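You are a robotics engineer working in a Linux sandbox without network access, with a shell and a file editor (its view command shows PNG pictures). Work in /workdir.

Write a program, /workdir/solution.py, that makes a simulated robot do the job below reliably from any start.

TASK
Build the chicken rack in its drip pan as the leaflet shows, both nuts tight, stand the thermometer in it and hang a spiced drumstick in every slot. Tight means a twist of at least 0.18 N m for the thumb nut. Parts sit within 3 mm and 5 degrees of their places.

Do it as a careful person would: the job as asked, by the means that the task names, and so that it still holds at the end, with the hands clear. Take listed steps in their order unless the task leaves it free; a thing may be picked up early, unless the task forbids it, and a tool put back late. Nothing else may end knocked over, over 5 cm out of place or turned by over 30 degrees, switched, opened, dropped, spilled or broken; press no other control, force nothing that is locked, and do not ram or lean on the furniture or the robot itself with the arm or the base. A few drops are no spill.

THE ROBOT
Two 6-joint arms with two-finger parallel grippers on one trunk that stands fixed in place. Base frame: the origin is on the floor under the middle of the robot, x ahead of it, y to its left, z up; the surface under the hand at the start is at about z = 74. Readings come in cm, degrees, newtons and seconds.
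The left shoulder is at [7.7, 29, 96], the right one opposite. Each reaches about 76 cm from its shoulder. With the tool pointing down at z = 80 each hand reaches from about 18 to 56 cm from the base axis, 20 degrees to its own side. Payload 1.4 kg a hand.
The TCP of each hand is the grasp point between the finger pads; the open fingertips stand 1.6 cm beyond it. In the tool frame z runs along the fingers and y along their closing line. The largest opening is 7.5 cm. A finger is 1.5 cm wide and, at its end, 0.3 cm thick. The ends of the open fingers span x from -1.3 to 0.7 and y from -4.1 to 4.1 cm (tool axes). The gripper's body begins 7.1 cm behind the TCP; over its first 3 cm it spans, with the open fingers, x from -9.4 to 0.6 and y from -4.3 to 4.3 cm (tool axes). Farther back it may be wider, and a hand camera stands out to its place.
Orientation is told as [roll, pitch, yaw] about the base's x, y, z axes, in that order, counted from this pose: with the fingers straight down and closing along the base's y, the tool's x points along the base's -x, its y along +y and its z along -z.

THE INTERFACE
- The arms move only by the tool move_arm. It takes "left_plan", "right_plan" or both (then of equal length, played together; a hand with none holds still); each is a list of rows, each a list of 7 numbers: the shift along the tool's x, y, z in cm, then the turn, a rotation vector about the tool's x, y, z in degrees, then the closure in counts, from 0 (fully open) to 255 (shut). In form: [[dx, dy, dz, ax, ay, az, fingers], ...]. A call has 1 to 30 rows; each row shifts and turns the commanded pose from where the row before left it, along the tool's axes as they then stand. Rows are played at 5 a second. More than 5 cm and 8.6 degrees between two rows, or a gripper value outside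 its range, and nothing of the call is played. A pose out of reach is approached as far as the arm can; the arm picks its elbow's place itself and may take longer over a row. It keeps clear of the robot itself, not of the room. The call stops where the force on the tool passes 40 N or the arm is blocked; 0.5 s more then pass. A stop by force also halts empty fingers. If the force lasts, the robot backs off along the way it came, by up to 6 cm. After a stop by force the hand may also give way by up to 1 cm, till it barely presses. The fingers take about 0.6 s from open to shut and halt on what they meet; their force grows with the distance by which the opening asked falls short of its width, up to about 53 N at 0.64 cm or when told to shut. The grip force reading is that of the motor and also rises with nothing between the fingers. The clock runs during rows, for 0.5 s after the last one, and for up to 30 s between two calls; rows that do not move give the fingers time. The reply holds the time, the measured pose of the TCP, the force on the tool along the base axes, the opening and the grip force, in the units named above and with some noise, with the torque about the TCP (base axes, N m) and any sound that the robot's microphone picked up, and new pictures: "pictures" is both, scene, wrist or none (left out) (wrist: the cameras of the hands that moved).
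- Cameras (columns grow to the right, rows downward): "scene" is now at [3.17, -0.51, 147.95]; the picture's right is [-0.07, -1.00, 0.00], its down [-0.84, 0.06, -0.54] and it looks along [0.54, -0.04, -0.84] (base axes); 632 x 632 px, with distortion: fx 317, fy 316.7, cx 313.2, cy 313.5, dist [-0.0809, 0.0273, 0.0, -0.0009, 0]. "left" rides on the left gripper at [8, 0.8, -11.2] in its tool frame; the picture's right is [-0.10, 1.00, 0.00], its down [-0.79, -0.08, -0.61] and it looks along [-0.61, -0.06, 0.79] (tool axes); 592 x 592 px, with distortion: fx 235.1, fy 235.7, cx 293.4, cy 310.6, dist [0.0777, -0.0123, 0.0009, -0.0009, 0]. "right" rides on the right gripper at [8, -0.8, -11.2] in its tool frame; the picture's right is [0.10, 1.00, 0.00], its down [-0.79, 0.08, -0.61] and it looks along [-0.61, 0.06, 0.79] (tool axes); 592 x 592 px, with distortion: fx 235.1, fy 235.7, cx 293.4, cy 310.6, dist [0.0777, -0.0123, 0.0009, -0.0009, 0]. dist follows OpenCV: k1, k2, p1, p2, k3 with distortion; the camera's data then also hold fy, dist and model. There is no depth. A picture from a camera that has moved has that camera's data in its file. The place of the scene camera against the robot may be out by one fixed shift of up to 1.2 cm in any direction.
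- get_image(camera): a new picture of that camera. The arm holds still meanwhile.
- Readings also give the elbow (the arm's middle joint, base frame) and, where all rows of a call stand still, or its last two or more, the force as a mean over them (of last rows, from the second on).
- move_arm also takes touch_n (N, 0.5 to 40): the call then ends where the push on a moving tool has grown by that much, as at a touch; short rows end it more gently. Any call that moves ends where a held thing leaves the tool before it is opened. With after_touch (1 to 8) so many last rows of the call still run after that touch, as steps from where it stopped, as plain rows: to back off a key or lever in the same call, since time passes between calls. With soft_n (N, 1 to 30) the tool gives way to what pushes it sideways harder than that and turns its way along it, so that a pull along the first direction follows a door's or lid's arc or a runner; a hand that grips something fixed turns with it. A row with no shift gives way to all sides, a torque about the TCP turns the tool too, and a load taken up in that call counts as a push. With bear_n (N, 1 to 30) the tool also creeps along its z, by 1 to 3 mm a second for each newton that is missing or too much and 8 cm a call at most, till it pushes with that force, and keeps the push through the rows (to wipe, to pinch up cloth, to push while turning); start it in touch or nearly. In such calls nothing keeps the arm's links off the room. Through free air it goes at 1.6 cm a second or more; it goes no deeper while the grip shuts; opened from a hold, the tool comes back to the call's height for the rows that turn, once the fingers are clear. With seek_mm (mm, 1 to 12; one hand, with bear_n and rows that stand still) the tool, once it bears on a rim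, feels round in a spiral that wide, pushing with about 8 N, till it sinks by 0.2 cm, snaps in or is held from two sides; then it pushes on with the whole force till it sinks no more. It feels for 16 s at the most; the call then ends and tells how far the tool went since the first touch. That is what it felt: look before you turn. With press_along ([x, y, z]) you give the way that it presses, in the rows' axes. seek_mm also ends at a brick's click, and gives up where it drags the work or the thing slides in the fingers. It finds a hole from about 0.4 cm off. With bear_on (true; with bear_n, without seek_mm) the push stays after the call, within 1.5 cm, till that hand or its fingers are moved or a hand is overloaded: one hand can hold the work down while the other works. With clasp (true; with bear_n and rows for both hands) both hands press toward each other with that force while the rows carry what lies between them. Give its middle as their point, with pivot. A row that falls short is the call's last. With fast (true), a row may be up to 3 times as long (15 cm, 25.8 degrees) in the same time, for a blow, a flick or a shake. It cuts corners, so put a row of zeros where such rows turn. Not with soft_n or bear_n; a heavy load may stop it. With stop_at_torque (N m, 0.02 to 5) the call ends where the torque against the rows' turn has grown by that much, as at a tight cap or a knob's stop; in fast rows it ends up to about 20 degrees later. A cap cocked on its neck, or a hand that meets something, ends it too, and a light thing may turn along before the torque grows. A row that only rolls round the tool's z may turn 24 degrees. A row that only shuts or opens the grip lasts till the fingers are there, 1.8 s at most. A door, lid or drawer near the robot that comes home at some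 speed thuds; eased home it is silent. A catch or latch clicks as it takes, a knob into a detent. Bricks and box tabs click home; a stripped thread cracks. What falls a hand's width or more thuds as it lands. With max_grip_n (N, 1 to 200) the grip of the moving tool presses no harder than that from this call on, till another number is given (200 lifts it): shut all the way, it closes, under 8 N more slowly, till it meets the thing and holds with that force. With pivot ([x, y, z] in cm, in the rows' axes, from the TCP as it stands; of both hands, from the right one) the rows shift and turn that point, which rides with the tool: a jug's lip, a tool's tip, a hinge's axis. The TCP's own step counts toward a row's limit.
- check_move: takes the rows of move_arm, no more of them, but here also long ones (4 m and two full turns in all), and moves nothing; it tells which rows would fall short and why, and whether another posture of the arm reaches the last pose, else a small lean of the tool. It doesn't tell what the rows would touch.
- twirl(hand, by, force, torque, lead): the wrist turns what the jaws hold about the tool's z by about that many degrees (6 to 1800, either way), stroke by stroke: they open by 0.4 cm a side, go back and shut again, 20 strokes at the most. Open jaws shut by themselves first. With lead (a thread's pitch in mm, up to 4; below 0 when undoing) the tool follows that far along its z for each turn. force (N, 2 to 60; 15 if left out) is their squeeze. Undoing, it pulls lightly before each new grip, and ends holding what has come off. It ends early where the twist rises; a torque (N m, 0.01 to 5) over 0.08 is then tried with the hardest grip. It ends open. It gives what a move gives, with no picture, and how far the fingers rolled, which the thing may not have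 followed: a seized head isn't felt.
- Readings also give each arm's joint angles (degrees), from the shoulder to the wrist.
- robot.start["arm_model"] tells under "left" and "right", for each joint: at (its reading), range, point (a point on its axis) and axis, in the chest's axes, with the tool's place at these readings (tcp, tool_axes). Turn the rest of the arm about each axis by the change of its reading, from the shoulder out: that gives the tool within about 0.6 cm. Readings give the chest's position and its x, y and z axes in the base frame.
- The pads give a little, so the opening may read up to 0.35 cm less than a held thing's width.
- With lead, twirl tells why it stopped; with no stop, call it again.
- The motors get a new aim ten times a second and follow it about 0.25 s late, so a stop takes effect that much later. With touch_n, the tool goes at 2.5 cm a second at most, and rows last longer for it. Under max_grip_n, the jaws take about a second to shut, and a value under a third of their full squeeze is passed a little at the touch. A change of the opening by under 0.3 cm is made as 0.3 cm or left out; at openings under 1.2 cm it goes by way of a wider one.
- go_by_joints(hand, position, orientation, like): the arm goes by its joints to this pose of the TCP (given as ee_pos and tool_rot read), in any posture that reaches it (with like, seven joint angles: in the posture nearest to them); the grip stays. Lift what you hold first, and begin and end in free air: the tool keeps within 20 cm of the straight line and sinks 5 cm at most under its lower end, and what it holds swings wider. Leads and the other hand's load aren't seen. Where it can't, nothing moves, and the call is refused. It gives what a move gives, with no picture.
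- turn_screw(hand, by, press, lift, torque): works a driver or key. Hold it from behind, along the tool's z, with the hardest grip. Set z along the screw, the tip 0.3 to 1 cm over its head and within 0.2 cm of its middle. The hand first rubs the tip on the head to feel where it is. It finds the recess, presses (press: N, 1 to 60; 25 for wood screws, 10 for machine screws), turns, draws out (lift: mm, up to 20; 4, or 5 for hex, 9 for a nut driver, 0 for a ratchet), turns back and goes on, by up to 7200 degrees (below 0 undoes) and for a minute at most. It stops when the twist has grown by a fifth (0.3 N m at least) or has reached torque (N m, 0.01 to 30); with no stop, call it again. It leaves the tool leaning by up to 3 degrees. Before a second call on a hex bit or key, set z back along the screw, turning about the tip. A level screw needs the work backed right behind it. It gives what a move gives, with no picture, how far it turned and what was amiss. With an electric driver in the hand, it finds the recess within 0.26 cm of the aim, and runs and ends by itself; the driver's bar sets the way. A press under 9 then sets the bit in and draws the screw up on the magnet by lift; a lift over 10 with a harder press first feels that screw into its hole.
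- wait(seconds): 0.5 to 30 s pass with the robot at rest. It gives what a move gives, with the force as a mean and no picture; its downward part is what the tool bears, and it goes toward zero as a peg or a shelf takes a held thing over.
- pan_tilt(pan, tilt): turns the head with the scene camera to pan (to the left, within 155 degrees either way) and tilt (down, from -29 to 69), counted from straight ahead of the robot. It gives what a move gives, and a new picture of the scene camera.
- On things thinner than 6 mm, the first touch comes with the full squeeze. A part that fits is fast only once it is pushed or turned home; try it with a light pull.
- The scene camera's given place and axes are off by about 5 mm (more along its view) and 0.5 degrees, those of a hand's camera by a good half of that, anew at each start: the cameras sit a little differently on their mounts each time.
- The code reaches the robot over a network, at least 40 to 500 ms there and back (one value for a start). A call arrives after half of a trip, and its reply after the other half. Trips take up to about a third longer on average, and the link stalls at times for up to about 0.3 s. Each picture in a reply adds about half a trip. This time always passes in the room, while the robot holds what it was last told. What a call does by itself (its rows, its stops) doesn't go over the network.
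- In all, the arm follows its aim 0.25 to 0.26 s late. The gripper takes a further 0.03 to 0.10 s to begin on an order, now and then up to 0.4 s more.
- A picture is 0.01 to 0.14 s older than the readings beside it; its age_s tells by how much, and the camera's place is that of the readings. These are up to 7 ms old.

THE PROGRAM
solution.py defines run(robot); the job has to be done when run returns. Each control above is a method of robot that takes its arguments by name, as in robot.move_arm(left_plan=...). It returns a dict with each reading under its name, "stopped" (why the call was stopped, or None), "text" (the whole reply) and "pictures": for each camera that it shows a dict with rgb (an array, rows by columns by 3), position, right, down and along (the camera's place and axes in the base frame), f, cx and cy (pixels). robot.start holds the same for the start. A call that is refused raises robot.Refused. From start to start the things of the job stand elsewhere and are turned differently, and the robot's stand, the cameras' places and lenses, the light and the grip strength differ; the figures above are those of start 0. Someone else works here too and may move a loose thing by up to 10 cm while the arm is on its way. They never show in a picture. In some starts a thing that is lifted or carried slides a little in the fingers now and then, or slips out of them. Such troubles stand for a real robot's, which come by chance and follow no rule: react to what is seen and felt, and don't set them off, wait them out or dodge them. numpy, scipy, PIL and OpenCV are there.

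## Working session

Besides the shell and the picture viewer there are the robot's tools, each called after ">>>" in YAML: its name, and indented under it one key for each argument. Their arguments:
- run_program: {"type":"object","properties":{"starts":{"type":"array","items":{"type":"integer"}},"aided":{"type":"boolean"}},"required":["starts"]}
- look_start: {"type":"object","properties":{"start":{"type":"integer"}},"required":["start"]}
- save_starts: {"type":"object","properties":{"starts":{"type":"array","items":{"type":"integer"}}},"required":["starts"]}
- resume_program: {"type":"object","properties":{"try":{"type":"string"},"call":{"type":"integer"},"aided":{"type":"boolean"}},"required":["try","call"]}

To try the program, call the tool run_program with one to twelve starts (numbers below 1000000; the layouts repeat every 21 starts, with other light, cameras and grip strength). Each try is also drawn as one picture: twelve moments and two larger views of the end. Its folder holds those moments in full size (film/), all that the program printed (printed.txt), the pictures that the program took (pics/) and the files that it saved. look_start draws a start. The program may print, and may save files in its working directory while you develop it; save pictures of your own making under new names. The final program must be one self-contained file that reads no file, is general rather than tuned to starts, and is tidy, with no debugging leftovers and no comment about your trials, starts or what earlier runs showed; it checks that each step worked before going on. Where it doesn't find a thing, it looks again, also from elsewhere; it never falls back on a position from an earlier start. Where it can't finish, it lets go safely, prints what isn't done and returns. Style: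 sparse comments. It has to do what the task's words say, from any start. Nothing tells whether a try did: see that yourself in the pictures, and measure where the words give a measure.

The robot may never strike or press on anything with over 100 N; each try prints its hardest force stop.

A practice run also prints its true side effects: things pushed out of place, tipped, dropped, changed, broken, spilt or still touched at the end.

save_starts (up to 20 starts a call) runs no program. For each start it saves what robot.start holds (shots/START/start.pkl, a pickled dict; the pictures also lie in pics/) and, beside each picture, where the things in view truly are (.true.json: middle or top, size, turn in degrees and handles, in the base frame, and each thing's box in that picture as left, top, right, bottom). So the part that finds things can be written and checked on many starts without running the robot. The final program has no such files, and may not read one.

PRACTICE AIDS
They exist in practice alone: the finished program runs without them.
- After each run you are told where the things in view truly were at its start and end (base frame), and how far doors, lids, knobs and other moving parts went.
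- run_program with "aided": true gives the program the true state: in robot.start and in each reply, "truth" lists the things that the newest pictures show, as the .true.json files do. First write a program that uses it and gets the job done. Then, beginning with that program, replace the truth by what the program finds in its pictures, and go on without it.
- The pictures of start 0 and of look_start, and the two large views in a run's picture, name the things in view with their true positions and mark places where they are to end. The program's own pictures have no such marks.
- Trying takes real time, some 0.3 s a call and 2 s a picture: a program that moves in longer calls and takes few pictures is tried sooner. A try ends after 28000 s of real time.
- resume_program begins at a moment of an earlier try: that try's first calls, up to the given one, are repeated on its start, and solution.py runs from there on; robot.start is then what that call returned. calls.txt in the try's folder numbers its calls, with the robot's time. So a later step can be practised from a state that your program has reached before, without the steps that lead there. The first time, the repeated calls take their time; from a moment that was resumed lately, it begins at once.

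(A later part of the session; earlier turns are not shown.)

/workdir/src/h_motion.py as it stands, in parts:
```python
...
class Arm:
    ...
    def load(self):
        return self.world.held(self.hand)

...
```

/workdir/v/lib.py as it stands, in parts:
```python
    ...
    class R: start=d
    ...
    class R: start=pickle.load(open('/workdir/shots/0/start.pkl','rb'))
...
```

```bash
cd /workdir; v/lg 034_start6 125 162 170; v/lg 034_start18 160 203 170; grep -h choose runs/034_start*/dbg.txt
```

```text
 125 see lr 0.12 0.13 | pa 0.86 0.02/0.0 | br 0.88 0.01/0.2 [0.02 -0.02 -0.07]
 126 touched 38 [-0.15 -0.37 1.12 -0.55 -0.01 0.19] [-1.7 1.6 -0.5] 73.0
 126 in [0.19 -0.27 0.21 -0.07 -0.28 -0.27] [-1.7 1.6 -0.5]
 128 see lr 0.12 0.06 | pa 0.90 0.01/0.0 | br 0.90 0.01/0.3 [0.04 0.03 0.01]
 131 see lr 0.19 0.08 | pa 0.91 0.01/0.0 | br 0.86 0.01/0.2 [0.03 0.02 -0.03]
 131 over [-0.02 0.05 0.01 0.18 0.21 0.49]
 132 down [0.02 0.12 0.07 -0.16 0.19 -0.59] [1.2 0.9 1.] [0. 0. 1.]
 133 stir [0.44 0.21 -0.66 0.71 -0.88 0.19] [1.2 -2.6 -1.3]
 135 see lr 0.29 0.09 | pa 0.89 0.02/0.1 | br 0.92 0.02/0.2 [0.02 0.08 -0.07]
 135 seen [0.15 0.24 -0.6 0.93 -0.24 -0.09]
 139 see lr 0.02 0.12 | pa 0.91 0.02/0.1 | br 0.94 0.09/0.6 [0.04 -0.03 -0.11]
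 139 over [0.16 0.09 0.02 -0.15 0.06 0.35]
 154 choose [0.6 0.96 0.33 0.75]
 156 see lr 0.06 0.03 | pa 0.88 0.01/0.0 | br 0.93 0.03/0.3 [-0.12 -0.06 -0.03]
 156 left [-0.02 -0.03 0.01] [0.01 -0.45 1.13]
 158 see lr 0.03 0.01 | pa 0.87 0.00/0.0 | br 0.94 0.01/0.2 [-0.11 -0.07 -0.04]
 158 left [-0.02 -0.03 0.] [0.01 -0.45 1.13]
 158 TROUBLE the brace does not sit right ['fit_brace2383', 'check2297']
 158 STEP the brace 334.1 346.2
 158 PLAN brace 1s left w 1.2 2.8 at [49. -1. 78.] q [38. 62. 59. 41. 108. 42.] to [49. -0. 77.] q [37. 63. 57. 43. 106. 42.] cost 0.7 1.0 3.7
 160 down [-0.03 -0.01 -0.04 -0.37 0.12 -0.53] [0.7 -0.3 2.7] [0. 0. 1.]
 161 stir [0.01 0.11 -0.36 0.34 -0.05 -0.14] [-0.1 1.4 0.4]
 163 see lr 0.13 0.05 | pa 0.83 0.02/0.0 | br 0.65 0.91/3.4 [-0.16 0.12 0.73]
 163 seen [-0.13 0.59 1.17 1.25 3.18 -1.23]
 164 touched 51 [0.61 0.04 -0.98 0.32 0.77] [2.3 -0.3 1.3] 90.0
 166 see lr 0.12 0.02 | pa 0.79 0.00/0.0 | br 0.66 0.12/0.2 [0.01 0.05 0.64]
 166 over [-0.05 0.47 0.57 0.42 0.59 -0.76]
 167 touched 42 [0.55 -0.74 0.86] [-0.3 0.8 2.2] 90.0
 170 settle [-0.05 0.47 0.57] [-0.03 0.39 0.44] [-0.03 0.26 0.4] [-0.03 0.23 0.24] [0.01 0.05 0.12]
 172 see lr 0.06 0.03 | pa 0.86 0.02/0.0 | br 0.70 0.05/0.1 [-0.03 0.02 0.51]
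 172 over [-0.09 0.04 0.11 0.41 0.01 -0.31]
 173 down [-0.04 0.08 -0.32 0.08 0.15 -0.] [0.2 0.4 3.1] [0. 0. 1.]
 174 down [-0.03 0.06 -0.43 0.11 0.1 -0.04] [-0.1 1. 1.6] [0. 0. 1.]
 176 see lr 0.05 0.02 | pa 0.86 0.00/0.0 | br 0.77 0.12/0.1 [0.02 0.08 0.55]
 176 seen [0.06 0.09 -0.46 0.12 0.22 -0.06]
 181 see lr 0.08 0.06 | pa 0.90 0.00/0.0 | br 0.73 0.23/1.9 [0.23 0.08 0.27]
 181 over [0.17 0.02 -0.6 -0.13 1.92 -0.21]
 196 choose [0.69 0.37 0.69 0.6]
 198 see lr 0.04 0.02 | pa 0.76 0.01/0.0 | br 0.79 0.15/0.4 [-0.15 0.7 0.45]
 198 left [-0.2 1.1 0.71] [-0.2 0.29 0.19]
 200 see lr 0.03 0.02 | pa 0.78 0.00/0.0 | br 0.80 0.35/1.7 [-0.1 1.01 0.63]
 200 left [-0.15 1.12 0.68] [-0.14 0.89 0.57]
 200 TROUBLE the brace does not sit right ['fit_brace2383', 'check2297']
 200 STEP the brace 399.8 406.1
 200 PLAN brace 1s right w 1.2 2.8 at [42. 0. 78.] q [42. 45. 90. 28. 105. 39.] to [42. -1. 77.] q [41. 44. 93. 25. 105. 37.] cost 1.0 1.1 4.0
 196   choose [0.69 0.37 0.69 0.6 ]
 153   choose [0.86 0.44 0.62 0.54]
 179   choose [0.84 0.73 0.57 0.63]
 155   choose [0.5  0.29 0.28 0.77]
 152   choose [0.82 0.64 0.68 0.47]
 195   choose [0.83 0.34 0.65 0.41]
 161   choose [0.82 0.53 0.46 0.58]
 188   choose [0.77 0.49 0.52 0.68]
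 166   choose [0.87 0.35 0.64 0.37]
 142   choose [0.87 0.72 0.73 0.63]
 154   choose [0.6  0.96 0.33 0.75]
 208   choose [0.81 0.7  0.31 0.64]
 145   choose [0.81 0.7  0.49 0.62]
```

```bash
cd /workdir; v/py v/show.py 034_start44 500 135:brace,-12,0,0:90 136:brace,-12,0,0:90 139:brace,12,0,0:90 140:brace,12,0,0:90 154 155
```

```text
Traceback (most recent call last):
  File "/workdir/v/show.py", line 15, in <module>
    w,v=world_at(R[int(a[0])]); box=None
        ~~~~~~~~^^^^^^^^^^^^^^
  File "/workdir/v/show.py", line 5, in world_at
    things,w.x,rd=r['world'][:3]; w.q,w.side,w.width,w.head=rd
                  ~^^^^^^^^^
KeyError: 'world'
```

View /workdir/v/a.png

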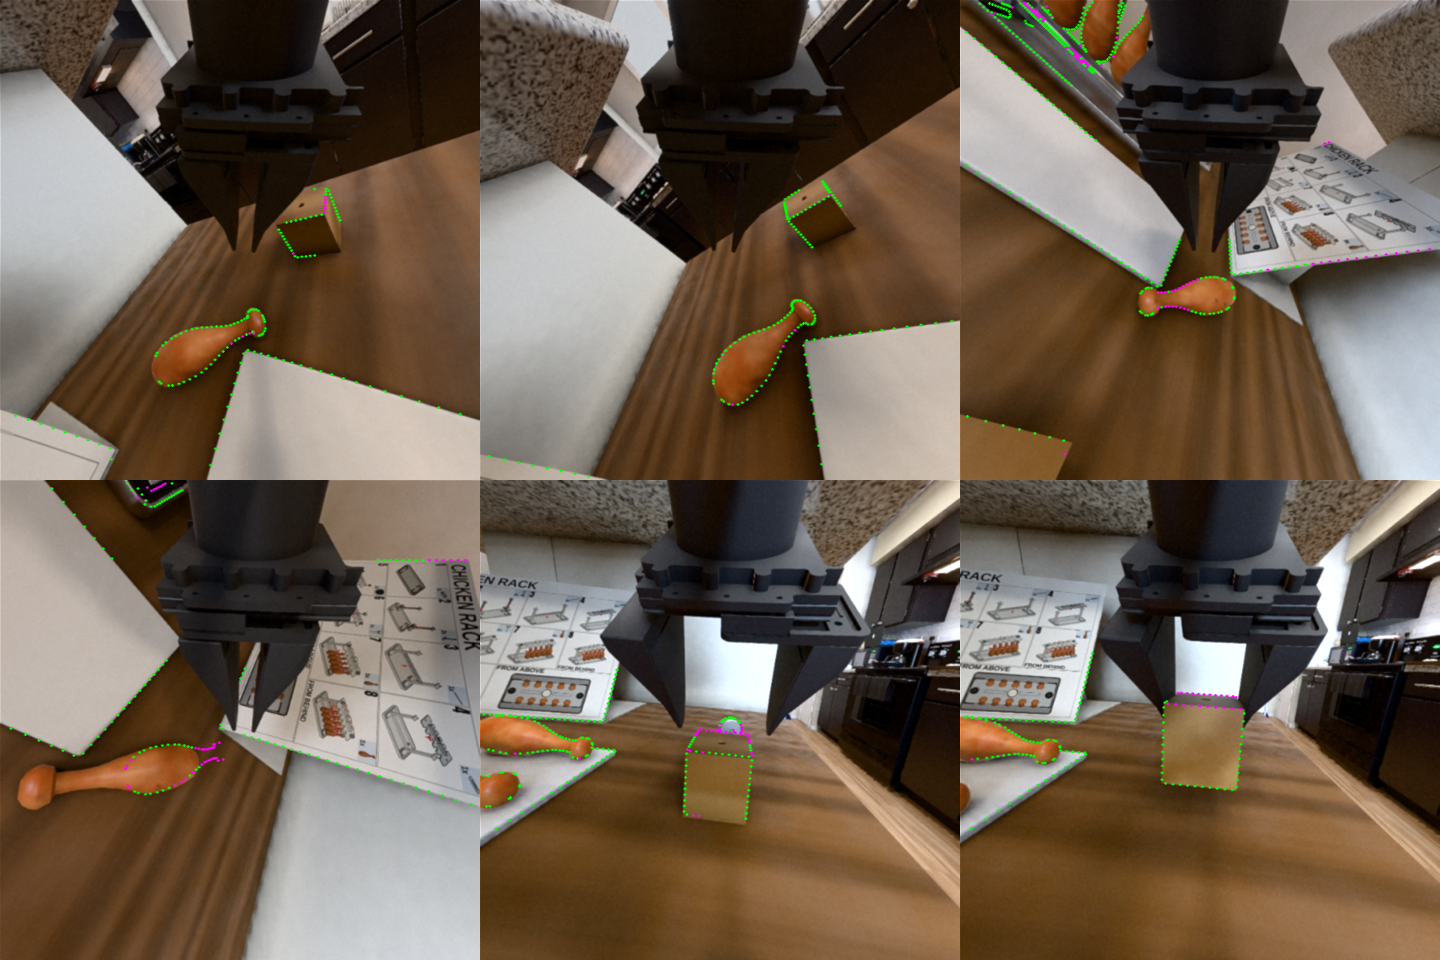

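```bash
cd /workdir; v/py v/show.py 034_start44 500 135:brace,-12,0,0:90 136:brace,-12,0,0:90 139:brace,12,0,0:90 140:brace,12,0,0:90 156 157
```

```text
(no output)
```

View /workdir/v/a.png

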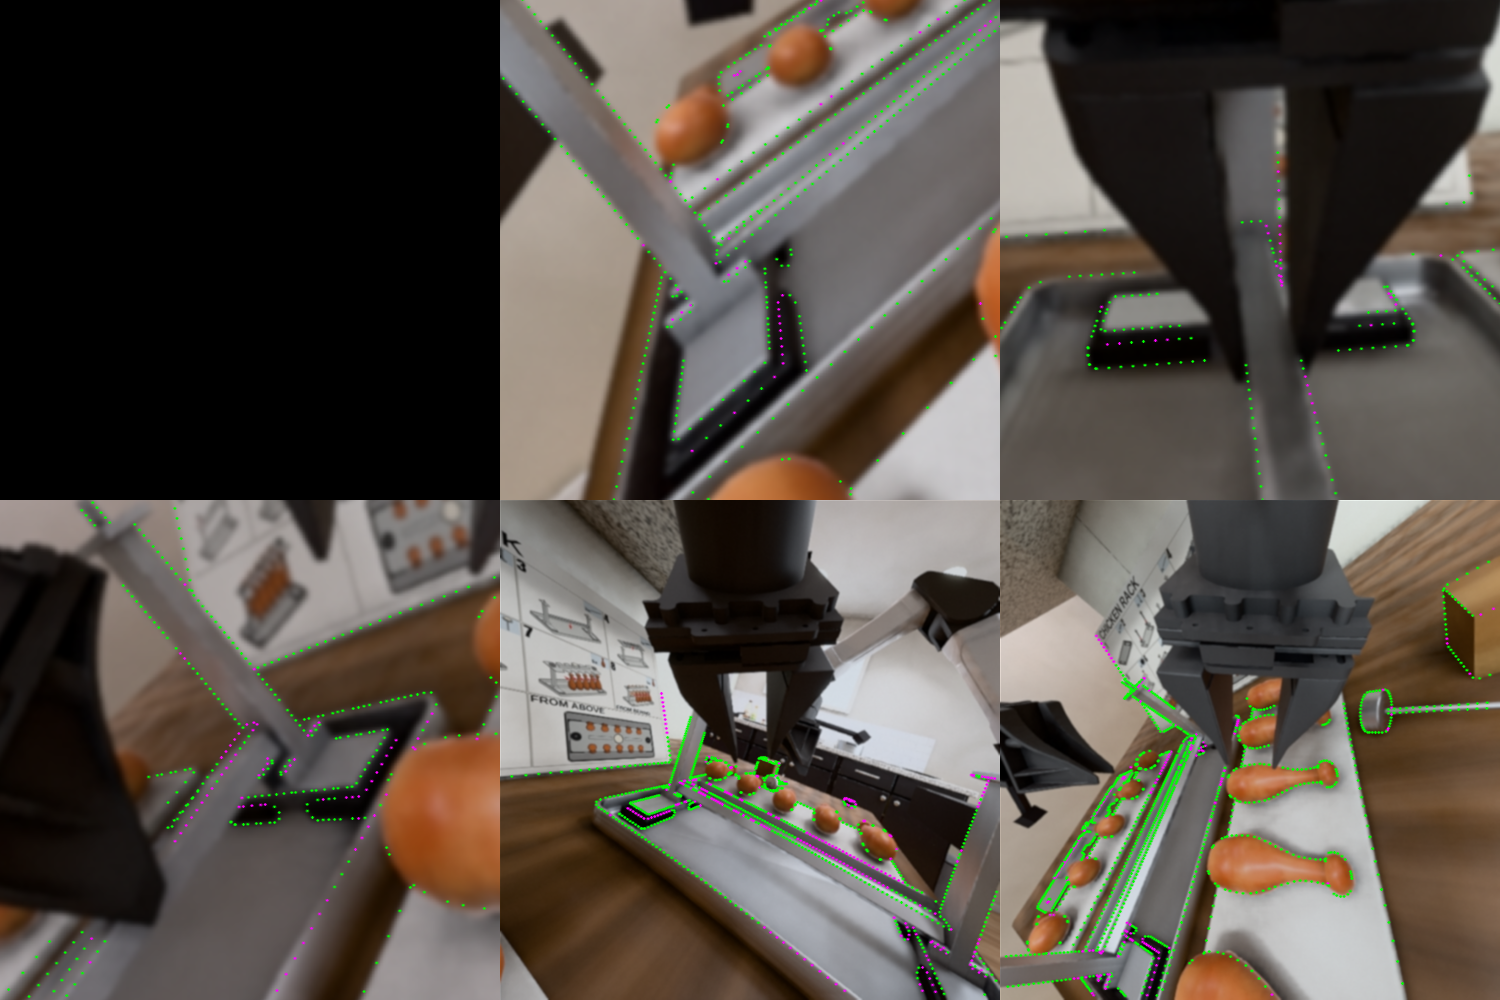

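```bash
cd /workdir; cat v/lib.py | head -60; cat x/dev.py
```

```text
import glob,pickle,json,sys,time,os
for f in sorted(glob.glob('/workdir/src/[a-z]_*.py')): exec(compile(open(f).read(),f,'exec'))
np.set_printoptions(precision=2,suppress=True,linewidth=190)
KIND={'drip pan':'pan','rack upright':'upright','cross brace':'brace','slotted rail':'rail','oven thermometer':'thermometer','spiced drumstick':'drumstick','thumb nut':'nut'}
MID={'pan':1,'upright':8.2,'brace':0,'rail':1,'thermometer':0,'drumstick':0,'nut':.9}
def true_pose(t):
    k=KIND[t['name']]
    R=Rz(t['yaw'])@Rx(t['tilt']) if k in('drumstick','thermometer') else Rz(t['yaw']+90)
    return k,pose(np.array(t['centre'])-R[:,2]*MID[k],R)
def overlay(w,view,size=600,box=None,skip=()):
    ms=w.matches(view,skip); im=np.clip(view.rgb[...,::-1],0,255).astype(np.uint8)
    c,h=(view.size/2,view.size[0]/2) if box is None else (np.array(box[:2]),box[2])
    k=size/(2*h); M=np.array([[k,0,size/2-k*c[0]],[0,k,size/2-k*c[1]]]); im=cv2.warpAffine(im,M,(size,size),flags=cv2.INTER_CUBIC)
    for m in ms:
        m.linearise(view,np.zeros(6)); m.measure(view,np.full(len(m.points),2.))
        for p,g in zip(m.uv,m.good): cv2.circle(im,tuple(((M[:,:2]@p+M[:,2])*8).round().astype(int).tolist()),6,(0,255,0) if g else (255,0,255),-1,cv2.LINE_AA,3)
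    return im if view.camera=='scene' else im[::-1,::-1].copy()
def sheet(ims,cols,out='/workdir/v/a.png'):
    H=max(i.shape[0] for i in ims);W=max(i.shape[1] for i in ims)
    ims=[cv2.copyMakeBorder(i,0,H-i.shape[0],0,W-i.shape[1],0) for i in ims]
    while len(ims)%cols: ims.append(ims[0]*0)
    cv2.imwrite(out,np.vstack([np.hstack(ims[i:i+cols]) for i in range(0,len(ims),cols)]))
def load_pic(f):
    j=json.load(open(f[:-4]+'.json')); j['rgb']=cv2.imread(f)[...,::-1]; return j
def load_log(d,want=lambda n:True):
    L=pickle.load(open('/workdir/runs/%s/log.pkl'%d,'rb'))
    F=sorted(glob.glob('/workdir/runs/%s/pics/*.png'%d),key=lambda f:int(os.path.basename(f).split('_')[0]))
    N=[(p['rgb'],c) for n,kw,r in L[1:] for c,p in (r.get('pictures') or {}).items()]
    F=F[-len(N):] if len(F)-3>=len(N) else F[3:]
    M={k:f for k,f in zip(N,F)}; assert all(k[1] in f for k,f in M.items())
    for n,kw,r in L:
        if r.get('pictures'): r={**r,'pictures':{c:{**p,'rgb':p['rgb'] and want(p['rgb']) and cv2.imread(M[p['rgb'],c])[...,::-1],'n':p['rgb']} for c,p in r['pictures'].items()}}
        yield n,kw,r
def layout(s):
    d=pickle.load(open(f'/workdir/shots/{s}/start.pkl','rb')); w=World(d)
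    for t,T in zip(w.things,pickle.load(open(f'/workdir/v/w{s//10}.pkl','rb'))[s]):
        if T is not None: w.put(t,T,lying(.1,.3))
    class R: start=d
    return w,{h:Arm(R,w,h) for h in HANDS}
def surveyed(s):
    d=pickle.load(open(sorted(glob.glob(f'/workdir/runs/02[67]_start{s}/ck*.pkl'))[0],'rb'))
    class R: start=pickle.load(open('/workdir/shots/0/start.pkl','rb'))
    j=Job(R) if 'Job' in globals() else Carrier(R); w=j.world; vars(w).update(d['w'])
    for t,v in zip(w.things,d['things']): vars(t).update(v)
    b=w.one('block'); 
    if s==4: w.put(b,pose((45,-46,74)),lying(.1,.1))
    if s==0:
        for t,p in zip(w.all('nut'),((32,-38,74),(43,-47,74))): w.put(t,pose(p),lying(.1,.1))
    if s==2: w.put(w.one('table'),pose((52.5,-2.5,74)),lying(.1,.1))
    if j.pan.local[0,0]<0: w.respin(j.pan,pose(R=Rz(180)))
    return j,w

# ---- development aids
import pickle, time, traceback
np.set_printoptions(precision=2, suppress=True, linewidth=190)
KIND={'drip pan':'pan','rack upright':'upright','cross brace':'brace','slotted rail':'rail','oven thermometer':'thermometer','spiced drumstick':'drumstick','thumb nut':'nut'}
MID={'pan':1,'upright':8.2,'brace':0,'rail':1,'thermometer':0,'drumstick':0,'nut':.9}
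def true_pose(t):
    k=KIND[t['name']]
    R=Rz(t['yaw'])@Rx(t['tilt']) if k in('drumstick','thermometer') else Rz(t['yaw']+90)
    return k,pose(np.array(t['centre'])-R[:,2]*MID[k],R)
class Recorder:
    def __init__(s, robot):
        s.robot=robot; s.Refused=robot.Refused; s.start=robot.start; s.log=[('start',{},s.pack(robot.start))]
    def pack(s,r):
        r=dict(r)
        if r.get('pictures'): r['pictures']={c:{**p,'rgb':BASE[0]+len(getattr(s,'log')) if 'log' in vars(s) else None} for c,p in r['pictures'].items()}
        return r
    def __getattr__(s,name):
        def f(**kw):
            r=getattr(s.robot,name)(**kw); s.log.append((name,kw,s.pack(r))); s.last=r; return r
        return f
    def save(s): pickle.dump(s.log,open('log.pkl','wb'))
def room18(w,truth):
    for t in truth:
        k,T=true_pose(t); w.put(next(a for a in w.all(k) if not a.known),T,lying(.04,.3))
    w.put(w.one('leaflet'),pose((59.96,-11.95,74),Rz(3.03)),lying(.3,.5)); w.put(w.one('block'),pose((50,-41,74)),lying(.1,.5))
    w.put(w.all('board')[0],pose((40.5,-25.65,74),Rz(1)),lying(.3,.5)); w.put(w.all('board')[1],pose((38.4,18.4,74),Rz(-2.7)),lying(.3,.5)); w.put(w.one('table'),pose((53,-3,74)),lying(.5,.2))
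LOG=open('dbg.txt','w'); REC=[]
def say(*a):
    print('%4d'%(len(REC[0].log)-1+BASE[0] if REC else 0),*a,file=LOG,flush=True)
def off(w,t,truth):
    T=w.pose(t); c=[U for k,U in map(true_pose,[a for a in truth or [] if a['name'] in KIND]) if k==t.kind and norm(U[:3,3]-T[:3,3])<5]
    if not c: return None
    m=[0,0,MID[t.kind]]; return min((apply(T,m)-apply(U,m) for U in c),key=norm)
def report(w,truth):
    for t in w.things:
        if t.kind!='drumstick' or not t.known: say('  ',t.kind,t.known and (w.pose(t)[:3,3],round(heading(w.pose(t)[:,0])),off(w,t,truth)))
def instrument(j,r):
    REC.append(r); w=j.world; look=j.look
    def look2(cameras,*things,**k):
        pre=snapshot(j); A=[w.pose(h) for h in cameras if h!='scene']; L=[t.local for t in things]; t0=time.time(); s=look(cameras,*things,**k); t0=time.time()-t0
        say('see',''.join(c[0] for c in cameras),'inn',*['%.2f'%norm(gap(a,w.pose(h))[:3]) for a,h in zip(A,[c for c in cameras if c!='scene'])],' '.join('%s%d'%(t.kind[:2],min(9,v*10)) for t,v in s.items() if t.kind not in('drumstick','board','leaflet') and t not in things),'d'+''.join('%d'%min(9,v*10) for t,v in s.items() if t.kind=='drumstick' and t not in things),
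            *['| %s %.2f moved %.2f/%.1f'%(t.kind[:2],s.get(t,-1),norm(gap(l,t.local)[:3]),norm(gap(l,t.local)[3:])) for t,l in zip(things,L)],*[off(w,t,r.last.get('truth'))-off(w,j.pan,r.last.get('truth')) for t in things if t is not j.pan and off(w,t,r.last.get('truth')) is not None and off(w,j.pan,r.last.get('truth')) is not None])
        for i,view in zip(range(-len(cameras),0),list(j.views)[-len(cameras):]):
            r.log[i][2]['world']=([(t.known,t.parent if not isinstance(t.parent,Thing) else w.things.index(t.parent),t.local) for t in w.things],w.x.copy(),view.readings,w.mount)
        if any(s.get(t,1)<.7 or norm(gap(l,t.local)[:3])>.3 for t,l in zip(things,L)): r.log[-1][2]['pre']=pre
        return s
    j.look=look2
    plan=j.plan
    def plan2(things,way):
        t0=time.time(); hop=plan(things,way); thing=hop.thing; T=w.pose(thing)@hop.take.spin@hop.grip.pose; U=hop.way[-1]@hop.give.spin@hop.grip.pose
        say('PLAN' if hop.way is way else 'DETOUR',thing.kind,'%.0fs'%(time.time()-t0),hop.arm.hand,'w',hop.grip.width,'%.1f'%hop.take.opening,'at',T[:3,3].round(),'q',hop.arm.solve(T).round(),'to',U[:3,3].round(),'q',hop.arm.solve(U).round(),'cost %.1f %.1f %.1f'%(hop.take.cost,hop.give.cost,hop.cost)); return hop
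    j.plan=plan2
    for a in j.arms.values():
        def wrap_(a=a,jaws=a.jaws,call=a.call):
            def jaws2(*x,**k): jaws(*x,**k); x[0]==0 and LOUD[0]<50 and say('jaws',x,a.width,a.reply[a.hand+'_grasp_force'])
            def call2(*x,**k):
                try: return call(*x,**k)
                except Trouble as e: x[0]!="move_arm" and say("REFUSED",e); raise
                finally:
                    extra=[l for l in a.reply['text'].split('\n') if not l.startswith(('left_','right_','time','chest','head','left joints','right joints','stops so far'))]
                    if extra: say('TEXT',extra)
            def settle2(goal,point=(0,0,0),*x,settle=a.settle,**k):
                n=len(r.log); f=a.follow; L=[gap(goal,a.tool,point)]
                def f2(*y,**z): f(*y,**z); L.append(gap(goal,a.tool,point))
                a.follow=f2
                try: return settle(goal,point,*x,**k)
                finally:
                    del a.follow; len(L)>LOUD[0] and say("settle",*[l[:3] for l in L])
            a.jaws=jaws2; a.call=call2; a.settle=settle2
        wrap_()
    global find
    f0=find
    def find2(w,views,thing,*a,**k):
        t0=time.time(); f=f0(w,views,thing,*a,**k); g=[]
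        for s,T in f:
            if all(norm(T[:3,3]-U[:3,3])>4 for _,U in g): g.append((s,T))
        say('find',thing.kind,'%.0fs'%(time.time()-t0),' '.join('%.2f(%.0f,%.0f)'%(s,T[0,3],T[1,3]) for s,T in g[:len(w.all(thing.kind))+2][-4:])); return f
    find=find2
def stare(j,arm,point,way,near,far=None,spread=12):
    w=j.world; n=6000; rng=w.rng; d=unit(unit(way)+rng.normal(size=(n,3))*math.radians(spread)); x=unit(np.cross(rng.normal(size=(n,3)),d))
    C=np.tile(np.eye(4),(n,1,1)); C[:,:3,:3]=np.stack([x,np.cross(d,x),d],-1)@Rx(rng.uniform(-40,-5,n)); r=rng.uniform(near,far or near+3,n); C[:,:3,3]=point-d*r[:,None]
    Q=arm.solve(C@inv(w.mount[arm.hand])); ok=spare(Q).min(1)>2; Q,d,r=Q[ok],d[ok],r[ok]; ok=arm.clearance(Q,load=arm.load)>1.2; Q,d,r=Q[ok],d[ok],r[ok]
    arm.travel(Q[np.argmin(strain(Q)+20*(1-d@unit(way))+4*r/near)])
def snapshot(j):
    w=j.world; n=len(REC[0].log)-1+BASE[0]; idx=lambda p:w.things.index(p) if isinstance(p,Thing) else p
    return pickle.dumps(dict(n=n,things=[{**{k:v for k,v in vars(t).items() if k!='shape'},'parent':idx(t.parent)} for t in w.things],
           w={k:v for k,v in vars(w).items() if k not in('things','see')},arms={h:{k:({x:y for x,y in v.items() if x!='pictures'} if k=='reply' else v) for k,v in vars(a).items() if k not in('robot','world') and not callable(v)} for h,a in j.arms.items()},
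           job={k:v for k,v in vars(j).items() if isinstance(v,(int,float,np.ndarray,str))},hop=j.hop and (j.hop.cost,idx(j.hop.thing),j.hop.arm.hand,tuple(j.hop.grip),tuple(j.hop.take),tuple(j.hop.give),j.hop.way)))
def checkpoint(j,name):
    n=len(REC[0].log)-1+BASE[0]; open('ck%d.pkl'%n,'wb').write(snapshot(j))
BASE=[0]; LOUD=[2]
def restore(j,path):
    if '@' in path: path,i=path.split('@'); d=pickle.loads(pickle.load(open(path+'/log.pkl','rb'))[int(i)][2]['ck'])
    else: d=pickle.load(open(path,'rb'))
    w=j.world; vars(w).update(d['w']); BASE[0]=d['n']; vars(j).update(d['job'])
    for t,v in zip(w.things,d['things']):
        vars(t).update(v)
        if isinstance(t.parent,int): t.parent=w.things[t.parent]
    for h,a in j.arms.items(): vars(a).update({k:v for k,v in d['arms'][h].items() if not(k.startswith('drag') and len(v)!=len(a.drag))})
    if 'aim' not in d['w']: w.aim={h:d['arms'][h]['aim'] for h in HANDS}; w.adrift=set(HANDS)
    h=d.get('hop'); j.hop=h and Hop(h[0],w.things[h[1]],j.arms[h[2]],Grip(*h[3]),Reach(*h[4]),Reach(*h[5]),h[6])
def begin(robot,resume=None):
    r=Recorder(robot)
    if resume:
        s=pickle.load(open('/workdir/shots/0/start.pkl','rb')); r.start={**s,**{k:v for k,v in robot.start.items() if k!='pictures'}}
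    j=Job(r)
    if resume: restore(j,'/workdir/runs/'+resume)
    instrument(j,r); return r,j
```

```bash
cd /workdir; cat > v/tr.py <<'E'
# tr.py RUN_startS a b kinds : true poses (relative to the true pan) by call
import pickle,sys,numpy as np
np.set_printoptions(precision=2,suppress=True)
L=pickle.load(open('/workdir/runs/%s/log.pkl'%sys.argv[1],'rb')); a,b=int(sys.argv[2]),int(sys.argv[3]); last=None; pan=None
for i,(n,kw,r) in enumerate(L):
    T=r.get('truth') or []
    for t in T:
        if t['name']=='drip pan': pan=t
    if a<=i<=b and T and pan:
        y=np.radians(pan['yaw']+90); y=(y+np.pi/2)%np.pi-np.pi/2; R=np.array([[np.cos(y),np.sin(y),0],[-np.sin(y),np.cos(y),0],[0,0,1]])
        s=' '.join('%s %s y%.1f t%.1f'%(t['name'].split()[-1][:2],R@(np.array(t['centre'])-[*pan['centre'][:2],0]),(t['yaw']-pan['yaw']+90)%180-90,t.get('tilt',0)) for t in T if any(k in t['name'] for k in sys.argv[4].split(',')))
        if s!=last and s: print(i,np.array(pan['centre'][:2]),s); last=s
E
python v/tr.py 034_start44 111 200 brace,upright | cut -c1-170; echo; python v/tr.py 034_start18 140 215 brace | cut -c1-170
```

```text
111 [38.6 -5.4] up [-13.4   -0.17  82.6 ] y0.0 t0.0 up [13.41 -0.03 82.6 ] y0.0 t0.0 br [ 1.03  1.94 81.1 ] y10.0 t13.0
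112 [38.6 -5.4] up [-13.4   -0.17  82.6 ] y0.0 t0.0 up [13.41 -0.03 82.6 ] y0.0 t0.0 br [-0.27  1.89 80.9 ] y8.0 t13.0
113 [38.6 -5.4] up [-13.6   -0.17  82.6 ] y0.0 t1.0 up [13.41 -0.03 82.6 ] y0.0 t0.0 br [-0.36  1.79 80.9 ] y8.0 t13.0
116 [38.6 -5.4] up [-13.6   -0.17  82.6 ] y0.0 t1.0 up [13.41 -0.03 82.6 ] y0.0 t0.0 br [-0.3  -0.01 81.  ] y0.0 t13.0
119 [38.6 -5.4] up [-13.5   -0.17  82.6 ] y0.0 t0.0 up [13.41 -0.03 82.6 ] y0.0 t0.0 br [ 0.   0.  78.3] y0.0 t2.0
120 [38.6 -5.4] up [-13.5   -0.17  82.6 ] y0.0 t0.0 up [13.41 -0.03 82.6 ] y0.0 t0.0 br [-0.1 -0.  78.3] y0.0 t2.0
122 [38.6 -5.4] up [-13.5   -0.17  82.6 ] y0.0 t0.0 up [13.41 -0.03 82.6 ] y0.0 t0.0 br [-0.1  0.1 77.7] y0.0 t2.0
123 [38.6 -5.4] up [-13.5   -0.17  82.6 ] y0.0 t0.0 up [13.41 -0.03 82.6 ] y0.0 t0.0 br [-0.1  0.1 77.6] y0.0 t2.0
124 [38.6 -5.4] up [-13.5   -0.17  82.6 ] y0.0 t0.0 up [13.41 -0.03 82.6 ] y0.0 t0.0 br [ 0.   0.  78.3] y0.0 t1.0
125 [38.6 -5.4] up [-13.5   -0.17  82.6 ] y0.0 t0.0 up [13.41 -0.03 82.6 ] y0.0 t0.0 br [-0.1 -0.  78.3] y0.0 t1.0
127 [38.6 -5.4] up [-13.5   -0.17  82.6 ] y0.0 t0.0 up [13.41 -0.03 82.6 ] y0.0 t0.0 br [-0.11  0.2  77.7 ] y0.0 t2.0
128 [38.6 -5.4] up [-13.5   -0.17  82.6 ] y0.0 t0.0 up [13.41 -0.03 82.6 ] y0.0 t0.0 br [-0.11  0.3  77.5 ] y0.0 t1.0
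131 [38.6 -5.4] up [-13.5   -0.17  82.6 ] y0.0 t0.0 up [13.41 -0.03 82.6 ] y0.0 t0.0 br [ 0.  -0.1 78.2] y0.0 t2.0
133 [38.6 -5.4] up [-13.5   -0.17  82.6 ] y0.0 t0.0 up [13.41 -0.03 82.6 ] y0.0 t0.0 br [-0.1 -0.1 78.2] y0.0 t2.0
134 [38.6 -5.4] up [-13.51  -0.07  82.6 ] y0.0 t0.0 up [13.41 -0.03 82.6 ] y0.0 t0.0 br [-0.1 -0.1 77.2] y0.0 t3.0
138 [38.6 -5.4] up [-13.51  -0.07  82.6 ] y0.0 t0.0 up [13.41 -0.03 82.6 ] y0.0 t0.0 br [-0.1 -0.1 77.3] y0.0 t2.0
141 [38.6 -5.4] up [-13.51  -0.07  82.6 ] y0.0 t0.0 up [13.41 -0.03 82.6 ] y0.0 t0.0 br [-0.09 -0.2  77.3 ] y0.0 t2.0
143 [38.6 -5.4] up [-13.51  -0.07  82.6 ] y0.0 t0.0 up [13.41 -0.03 82.6 ] y0.0 t0.0 br [ 0.11 -0.3  77.4 ] y0.0 t0.0
144 [38.6 -5.4] up [-13.5   -0.17  82.6 ] y0.0 t0.0 up [13.41 -0.03 82.6 ] y0.0 t0.0 br [ 0.01 -0.2  77.  ] y0.0 t52.0
145 [38.6 -5.4] up [-13.5   -0.17  82.6 ] y0.0 t0.0 up [13.41 -0.03 82.6 ] y0.0 t0.0 br [ 0.01 -0.2  76.9 ] y0.0 t53.0
146 [38.6 -5.5] up [-13.51  -0.07  82.6 ] y0.0 t0.0 up [13.41  0.07 82.6 ] y0.0 t0.0 br [ 0.   0.  76.9] y0.0 t51.0
147 [38.6 -5.5] up [-13.51  -0.07  82.6 ] y0.0 t0.0 up [13.41  0.07 82.6 ] y0.0 t0.0 br [ 0.  -0.1 76.9] y0.0 t53.0
149 [38.6 -5.5] up [-13.51  -0.07  82.6 ] y0.0 t0.0 up [13.41  0.07 82.6 ] y0.0 t0.0 br [ 0.  -0.1 76.9] y0.0 t52.0
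171 [38.6 -5.5] up [-13.51  -0.07  82.6 ] y0.0 t0.0 up [13.41  0.07 82.6 ] y0.0 t0.0 br [ 0.  -0.1 76.9] y0.0 t53.0
172 [38.6 -5.5] up [-13.51   0.03  82.6 ] y0.0 t0.0 up [13.41 -0.03 82.6 ] y0.0 t0.0 br [-0.1 -0.  76.8] y6.0 t87.0
173 [38.6 -5.5] up [-13.51   0.03  82.6 ] y0.0 t0.0 up [13.41 -0.03 82.6 ] y0.0 t0.0 br [-0.1 -0.1 78.1] y10.0 t87.0
175 [38.6 -5.5] up [-13.51   0.03  82.6 ] y0.0 t0.0 up [13.41 -0.03 82.6 ] y0.0 t0.0 br [-0.1 -0.  78.2] y9.0 t87.0
177 [38.6 -5.5] up [-13.51   0.03  82.6 ] y0.0 t0.0 up [13.41 -0.03 82.6 ] y0.0 t0.0 br [-0.1 -0.  78.2] y8.0 t87.0
178 [38.6 -5.5] up [-13.81   0.02  82.6 ] y0.0 t2.0 up [13.41 -0.03 82.6 ] y0.0 t0.0 br [-0.2   0.09 78.4 ] y-51.0 t87.0
180 [38.6 -5.5] up [-13.81   0.02  82.6 ] y0.0 t2.0 up [13.41 -0.03 82.6 ] y0.0 t0.0 br [-0.2   0.09 78.4 ] y-52.0 t87.0
181 [38.6 -5.5] up [-14.91   0.08  82.7 ] y0.0 t11.0 up [13.41 -0.03 82.6 ] y0.0 t0.0 br [-0.5  -0.12 78.3 ] y-54.0 t88.0
182 [38.6 -5.5] up [-18.41  -0.04  81.6 ] y0.0 t39.0 up [13.41 -0.03 82.6 ] y0.0 t0.0 br [-1.2  -0.14 78.2 ] y-53.0 t89.0
185 [38.6 -5.5] up [-18.41  -0.04  81.6 ] y0.0 t39.0 up [13.41 -0.03 82.6 ] y0.0 t0.0 br [-1.2  -0.04 78.2 ] y-58.0 t89.0
186 [38.6 -5.5] up [-18.41  -0.04  81.6 ] y0.0 t39.0 up [13.41 -0.03 82.6 ] y0.0 t0.0 br [-1.2  -0.04 78.2 ] y-59.0 t89.0
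188 [38.6 -5.5] up [-18.41  -0.04  81.6 ] y0.0 t39.0 up [13.41 -0.03 82.6 ] y0.0 t0.0 br [-1.3  -0.05 78.2 ] y-59.0 t89.0
192 [38.6 -5.5] up [-18.41  -0.04  81.6 ] y0.0 t39.0 up [13.41 -0.03 82.6 ] y0.0 t0.0 br [-1.3  -0.15 78.2 ] y-61.0 t89.0
194 [38.6 -5.5] up [-18.41   0.06  81.6 ] y0.0 t39.0 up [13.41 -0.03 82.6 ] y0.0 t0.0 br [-1.3  -0.05 78.2 ] y-60.0 t89.0
195 [38.6 -5.5] up [-18.41   0.06  81.6 ] y0.0 t39.0 up [13.41 -0.03 82.6 ] y0.0 t0.0 br [-1.2   0.06 78.2 ] y-59.0 t89.0
197 [38.6 -5.5] up [-18.41   0.06  81.6 ] y0.0 t39.0 up [13.41 -0.03 82.6 ] y0.0 t0.0 br [-1.2   0.06 77.7 ] y2.0 t85.0
198 [38.6 -5.5] up [-18.41   0.06  81.6 ] y0.0 t39.0 up [13.41 -0.03 82.6 ] y0.0 t0.0 br [-1.2   0.06 77.7 ] y3.0 t85.0
199 [38.6 -5.5] up [-18.41   0.06  81.6 ] y0.0 t39.0 up [13.41 -0.03 82.6 ] y0.0 t0.0 br [-1.4  -0.05 78.2 ] y6.0 t86.0

140 [37.3 -1.6] br [ 1.53  1.97 81.3 ] y-83.0 t91.0
141 [37.3 -1.6] br [ 1.53  1.87 81.3 ] y-83.0 t91.0
142 [37.3 -1.6] br [ 1.53  1.87 81.2 ] y-83.0 t91.0
145 [37.3 -1.6] br [-0.27  1.8  81.  ] y-84.0 t90.0
146 [37.3 -1.6] br [-0.37  1.81 81.  ] y-84.0 t90.0
147 [37.3 -1.6] br [-0.27  1.8  81.  ] y-84.0 t90.0
148 [37.3 -1.6] br [-0.37  1.71 81.  ] y-85.0 t90.0
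149 [37.3 -1.6] br [-0.37  1.71 81.  ] y-85.0 t91.0
151 [37.3 -1.6] br [-0.3   0.01 81.  ] y86.0 t91.0
154 [37.3 -1.6] br [-0.1  0.  78.2] y64.0 t91.0
155 [37.3 -1.6] br [-0.1  0.  78.2] y63.0 t91.0
156 [37.3 -1.6] br [-0.1  0.  78.2] y62.0 t91.0
157 [37.3 -1.6] br [ 0.   0.1 78.2] y69.0 t91.0
159 [37.3 -1.6] br [ 0.   0.1 78.2] y71.0 t91.0
160 [37.3 -1.6] br [-0.1  0.  77.7] y49.0 t91.0
161 [37.3 -1.6] br [ 0.01  0.3  77.5 ] y61.0 t91.0
162 [37.3 -1.6] br [ 0.   0.2 77.5] y61.0 t91.0
164 [37.3 -1.6] br [-0.09  0.3  78.  ] y64.0 t91.0
167 [37.3 -1.6] br [-0.1  0.2 77.9] y58.0 t92.0
168 [37.3 -1.6] br [-0.1  0.2 77.9] y55.0 t92.0
169 [37.3 -1.6] br [-0.1  0.2 77.8] y48.0 t92.0
170 [37.3 -1.6] br [-0.1  0.  77.8] y58.0 t92.0
173 [37.3 -1.6] br [-0.1  0.  76.8] y52.0 t92.0
174 [37.3 -1.6] br [ 0.   0.  76.7] y50.0 t92.0
177 [37.3 -1.6] br [-0.1  0.  76.7] y47.0 t92.0
178 [37.3 -1.6] br [-0.1  0.  76.7] y46.0 t92.0
182 [37.3 -1.6] br [-0.1  0.  76.9] y75.0 t91.0
183 [37.3 -1.6] br [-0.1  0.  76.5] y26.0 t92.0
184 [37.3 -1.6] br [-0.1  0.  76.2] y-86.0 t90.0
185 [37.3 -1.6] br [-0.1  0.  76.2] y-4.0 t90.0
186 [37.3 -1.6] br [-0.1  0.  76.2] y-62.0 t90.0
187 [37.3 -1.6] br [-0.1  0.  76.2] y53.0 t90.0
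188 [37.3 -1.6] br [-0.1  0.  76.2] y-7.0 t90.0
189 [37.3 -1.6] br [-0.1  0.  76.2] y48.0 t90.0
213 [37.3 -1.6] br [-0.1  0.  76.2] y0.0 t90.0
214 [37.3 -1.6] br [-0.1 -0.1 77.6] y-61.0 t90.0
```

```bash
cd /workdir; v/lg 034_start44 159 186 170; v/lg 034_start18 200 262 170;  python v/tr.py 034_start18 213 330 brace,upright | cut -c1-150 | awk 'NR%3==0'
```

```text
 159 see lr 0.03 0.02 | pa 0.82 0.01/0.0 | br 0.81 0.02/0.9 [0.02 0.35 0.52]
 159 left [0.06 0.28 1.2] [0.06 0.27 1.24]
 159 TROUBLE the brace does not sit right ['fit_brace2383', 'check2297']
 159 STEP the brace 323.3 330.7
 159 PLAN brace 1s right w 1.2 2.8 at [43. -6. 78.] q [37. 35. 110. 9. 108. 36.] to [43. -6. 77.] q [38. 37. 109. 9. 109. 35.] cost 0.9 1.1 4.0
 165 see r 0.05 | br 0.54 0.50/0.3 [-0. -0.15 0.48]
 167 see r 0.06 | br 0.70 0.08/0.2 [-0.04 -0.19 0.52]
 169 see r 0.08 | br 0.81 1.01/3.8 [0.19 -0.21 -0.46]
 171 settle [-0.19 0.07 0.58] [0.07 0.04 0.26] [0.02 -0.07 -0.02]
 172 jaws (0, 200) 1.15 58.9
 174 see r 0.15 | br 0.92 0.12/0.8 [0.27 0.05 -0.26]
 177 see rl 0.04 0.14 | pa 0.88 0.02/0.0 | br 0.90 0.62/4.1 [0.84 -0.12 0.04]
 180 see rl 0.03 0.05 | pa 0.80 0.02/0.0 | br 0.80 0.06/1.0 [0.87 -0.1 0.06]
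 180 over [0.73 0.19 0.06 -0.75 -0.9 -0.78]
 182 settle [0.73 0.19 0.06] [0.49 0.08 0.07] [-0.11 -0.02 0.15]
 184 see rl 0.09 0.10 | pa 0.79 0.00/0.0 | br 0.85 0.29/1.1 [1.26 -0.07 0.04]
 184 over [0.1 -0.19 0.2 -2.93 0.8 0.09]
 200 see lr 0.03 0.02 | pa 0.78 0.00/0.0 | br 0.80 0.35/1.7 [-0.1 1.01 0.63]
 200 left [-0.15 1.12 0.68] [-0.14 0.89 0.57]
 200 TROUBLE the brace does not sit right ['fit_brace2383', 'check2297']
 200 STEP the brace 399.8 406.1
 200 PLAN brace 1s right w 1.2 2.8 at [42. 0. 78.] q [42. 45. 90. 28. 105. 39.] to [42. -1. 77.] q [41. 44. 93. 25. 105. 37.] cost 1.0 1.1 4.0
 206 see r 0.11 | br 0.89 1.00/0.5 [-0.07 0.01 0.56]
 208 see r 0.09 | br 0.87 0.12/0.3 [-0.03 -0.04 0.46]
 210 see r 0.12 | br 0.89 0.13/0.4 [0. -0.07 0.34]
 212 settle [-0.02 -0.15 0.13] [0.1 0.02 0.17] [0.09 0.03 0.06]
 213 jaws (0, 200) 1.1 53.8
 215 see r 0.09 | br 0.90 0.08/0.6 [-0.01 -0.04 0.4]
 219 see rl 0.06 0.04 | pa 0.81 0.02/0.0 | br 0.85 0.43/0.5 [0.38 -0.09 0.1]
 222 see rl 0.07 0.09 | pa 0.80 0.01/0.0 | br 0.86 0.14/0.4 [0.48 -0.02 0.05]
 222 over [0.44 0.22 0.11 -0.06 -0.62 -0.52]
 223 touched 35 [0.16 0.92 -0.57] [1.7 -0.4 -1.8] 96.0
 227 settle [0.44 0.22 0.11] [0.5 0.21 0.03] [0.46 0.16 -0.02] [0.34 0.12 -0.04] [0.34 0.1 -0.04] [0.33 0.12 -0.04]
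 229 see rl 0.08 0.09 | pa 0.74 0.00/0.0 | br 0.86 0.04/0.2 [0.46 -0.02 0.06]
 229 over [0.32 0.08 -0.04 -0.78 -0.48 -0.41]
 234 settle [0.32 0.08 -0.04] [0.34 0.1 -0.04] [0.29 0.15 0.] [0.3 0.07 -0.01] [0.3 0.18 0.01] [0.3 0.15 0.02]
 236 see rl 0.06 0.07 | pa 0.76 0.00/0.0 | br 0.94 0.03/0.0 [0.48 -0.02 0.07]
 236 over [0.35 0.14 -0. -0.46 -0.36 -0.18]
 240 touched 34 [0.65 -0.85] [2.1 0. 0.5] 96.0
 241 settle [0.35 0.14 -0.] [0.31 0.04 0.01] [0.44 0.08 -0.06] [0.52 -0.02 -0.13] [0.37 0.06 -0.05] [0.33 0.07 -0.05]
 242 down [0.43 0.23 -0.27 0.78 -0.4 -0.1] [2.3 -0.9 1.6] [0. 0. 1.]
 243 down [0.4 0.17 -0.46 0.44 -0.58 -0.59] [2.7 0. 0.9] [0. 0. 1.]
 245 see rl 0.09 0.10 | pa 0.82 0.09/0.1 | br 1.01 0.16/1.5 [0.6 -0.03 0.]
 245 seen [0.46 0.21 0.04 0.19 0.87 -0.93]
 248 see rl 0.08 0.07 | pa 0.76 0.04/0.0 | br 0.87 0.03/0.4 [0.58 -0.01 0.04]
 248 over [0.35 0.1 -0.18 -0.21 -0.53 -0.52]
 251 settle [0.35 0.1 -0.18] [0.34 0.13 -0.17] [0.33 0.06 -0.17] [0.13 -0.03 -0.06]
 253 see rl 0.07 0.07 | pa 0.76 0.01/0.0 | br 0.95 0.02/0.3 [0.59 -0.06 0.04]
 253 over [0.05 -0.08 0.03 -0.46 0.37 0.09]
 255 down [0.05 0.06 -0.23 -0.11 0.14 -0.16] [1.9 0.2 1.9] [0. 0. 1.]
 256 down [0.13 0.07 -0.5 0.29 -0.2 0.25] [1.5 -0.2 1.1] [0. 0. 1.]
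 258 see rl 0.08 0.07 | pa 0.67 0.02/0.0 | br 0.83 0.11/0.9 [0.51 -0.02 0.01]
 258 seen [0.07 -0.02 -0.19 -0.01 0.71 0.22]
 261 see rl 0.11 0.05 | pa 0.74 0.01/0.0 | br 0.82 1.11/0.7 [1.67 -0.02 0.01]
 261 over [0.63 -0.01 0.02 -0.65 1.4 -0.42]
216 [37.3 -1.6] up [-13.4    0.03  82.6 ] y0.0 t0.0 up [13.4  -0.03 82.6 ] y0.0 t0.0 br [-0.1 -0.1 77.7] y-54.0 t90.0
220 [37.3 -1.6] up [-13.4    0.03  82.6 ] y0.0 t0.0 up [13.4  -0.03 82.6 ] y0.0 t0.0 br [-0.1  0.1 78.4] y-70.0 t89.0
225 [37.3 -1.6] up [-13.9    0.04  82.7 ] y0.0 t3.0 up [13.4  -0.03 82.6 ] y0.0 t0.0 br [-0.2 -0.1 78.2] y-87.0 t90.0
230 [37.3 -1.6] up [-13.8    0.04  82.7 ] y0.0 t3.0 up [13.4  -0.03 82.6 ] y0.0 t0.0 br [-0.2  0.  78.2] y-83.0 t90.0
233 [37.3 -1.6] up [-13.8    0.04  82.7 ] y0.0 t3.0 up [13.4  -0.03 82.6 ] y0.0 t0.0 br [-0.2  0.2 78.2] y-72.0 t89.0
238 [37.3 -1.6] up [-13.6    0.04  82.6 ] y0.0 t1.0 up [13.4  -0.03 82.6 ] y0.0 t0.0 br [-0.1  0.1 78.2] y-81.0 t89.0
241 [37.3 -1.6] up [-14.2    0.05  82.7 ] y0.0 t6.0 up [13.4  -0.03 82.6 ] y0.0 t0.0 br [-0.4   0.21 78.3 ] y-84.0 t90.0
246 [37.3 -1.6] up [-13.9    0.04  82.7 ] y0.0 t3.0 up [13.4  -0.03 82.6 ] y0.0 t0.0 br [-0.3   0.01 78.1 ] y-69.0 t89.0
251 [37.3 -1.6] up [-15.2    0.07  82.7 ] y0.0 t13.0 up [13.4  -0.03 82.6 ] y0.0 t0.0 br [-0.6   0.01 78.1 ] y-62.0 t89.0
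256 [37.3 -1.6] up [-16.     0.08  82.6 ] y0.0 t19.0 up [13.4  -0.03 82.6 ] y0.0 t0.0 br [-0.5   0.01 77.4 ] y-41.0 t88.0
263 [37.3 -1.6] up [-18.     0.01  81.9 ] y0.0 t35.0 up [13.4  -0.03 82.6 ] y0.0 t0.0 br [-1.1  -0.18 78.  ] y86.0 t90.0
266 [37.3 -1.6] up [-18.     0.01  81.9 ] y0.0 t35.0 up [13.4  -0.03 82.6 ] y0.0 t0.0 br [-1.5   0.13 78.4 ] y-77.0 t90.0
272 [37.3 -1.6] up [-18.     0.01  81.9 ] y0.0 t35.0 up [13.4  -0.03 82.6 ] y0.0 t0.0 br [-1.5   0.03 78.1 ] y0.0 t91.0
277 [37.2 -1.6] up [-17.9    0.01  81.9 ] y0.0 t35.0 up [13.5  -0.04 82.6 ] y0.0 t0.0 br [-1.4   0.12 78.5 ] y-30.0 t87.0
282 [37.2 -1.6] up [-17.9    0.01  81.9 ] y0.0 t35.0 up [13.5  -0.04 82.6 ] y0.0 t0.0 br [-1.5  -0.07 77.8 ] y36.0 t87.0
289 [37.2 -1.6] up [-18.     0.01  81.9 ] y0.0 t35.0 up [13.5  -0.04 82.6 ] y0.0 t0.0 br [-1.5   0.03 77.8 ] y33.0 t87.0
295 [37.2 -1.6] up [-18.     0.01  81.9 ] y0.0 t35.0 up [13.5  -0.04 82.6 ] y0.0 t0.0 br [-1.31 -0.28 78.3 ] y-26.0 t87.0
299 [37.2 -1.6] up [-18.     0.01  81.9 ] y0.0 t35.0 up [13.5  -0.04 82.6 ] y0.0 t0.0 br [-1.4   0.02 78.4 ] y-27.0 t87.0
304 [37.2 -1.6] up [-18.     0.01  81.9 ] y0.0 t35.0 up [13.4  -0.03 82.6 ] y0.0 t0.0 br [-1.3   0.02 78.4 ] y-35.0 t87.0
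308 [37.2 -1.6] up [-18.     0.01  81.9 ] y0.0 t35.0 up [13.4  -0.03 82.6 ] y0.0 t0.0 br [-1.2  -0.18 78.2 ] y-29.0 t87.0
312 [37.2 -1.6] up [-18.     0.01  81.9 ] y0.0 t35.0 up [13.4  -0.03 82.6 ] y0.0 t0.0 br [-1.4  -0.08 78.2 ] y-15.0 t87.0
316 [37.2 -1.6] up [-18.     0.01  81.9 ] y0.0 t35.0 up [13.4  -0.03 82.6 ] y0.0 t0.0 br [-1.3   0.12 78.3 ] y-49.0 t88.0
319 [37.1 -1.6] up [-16.1    0.08  82.6 ] y0.0 t20.0 up [13.5  -0.04 82.6 ] y0.0 t0.0 br [-0.5   0.11 77.8 ] y-33.0 t85.0
324 [35.5 -2. ] up [-13.51   0.07  82.6 ] y0.0 t0.0 up [13.41 -0.07 82.6 ] y0.0 t0.0 br [-0.11 -0.3  77.4 ] y13.0 t88.0
327 [35.9 -2.2] up [-15.73  -0.18  82.6 ] y4.0 t20.0 up [13.52 -0.01 82.6 ] y0.0 t0.0 br [-0.4   1.92 79.  ] y-67.0 t88.0
330 [35.7 -3. ] up [-16.58   0.13  81.9 ] y-2.0 t34.0 up [13.46 -0.11 82.6 ] y0.0 t0.0 br [  5.78 -21.52  90.  ] y-39.0 t96.0
```

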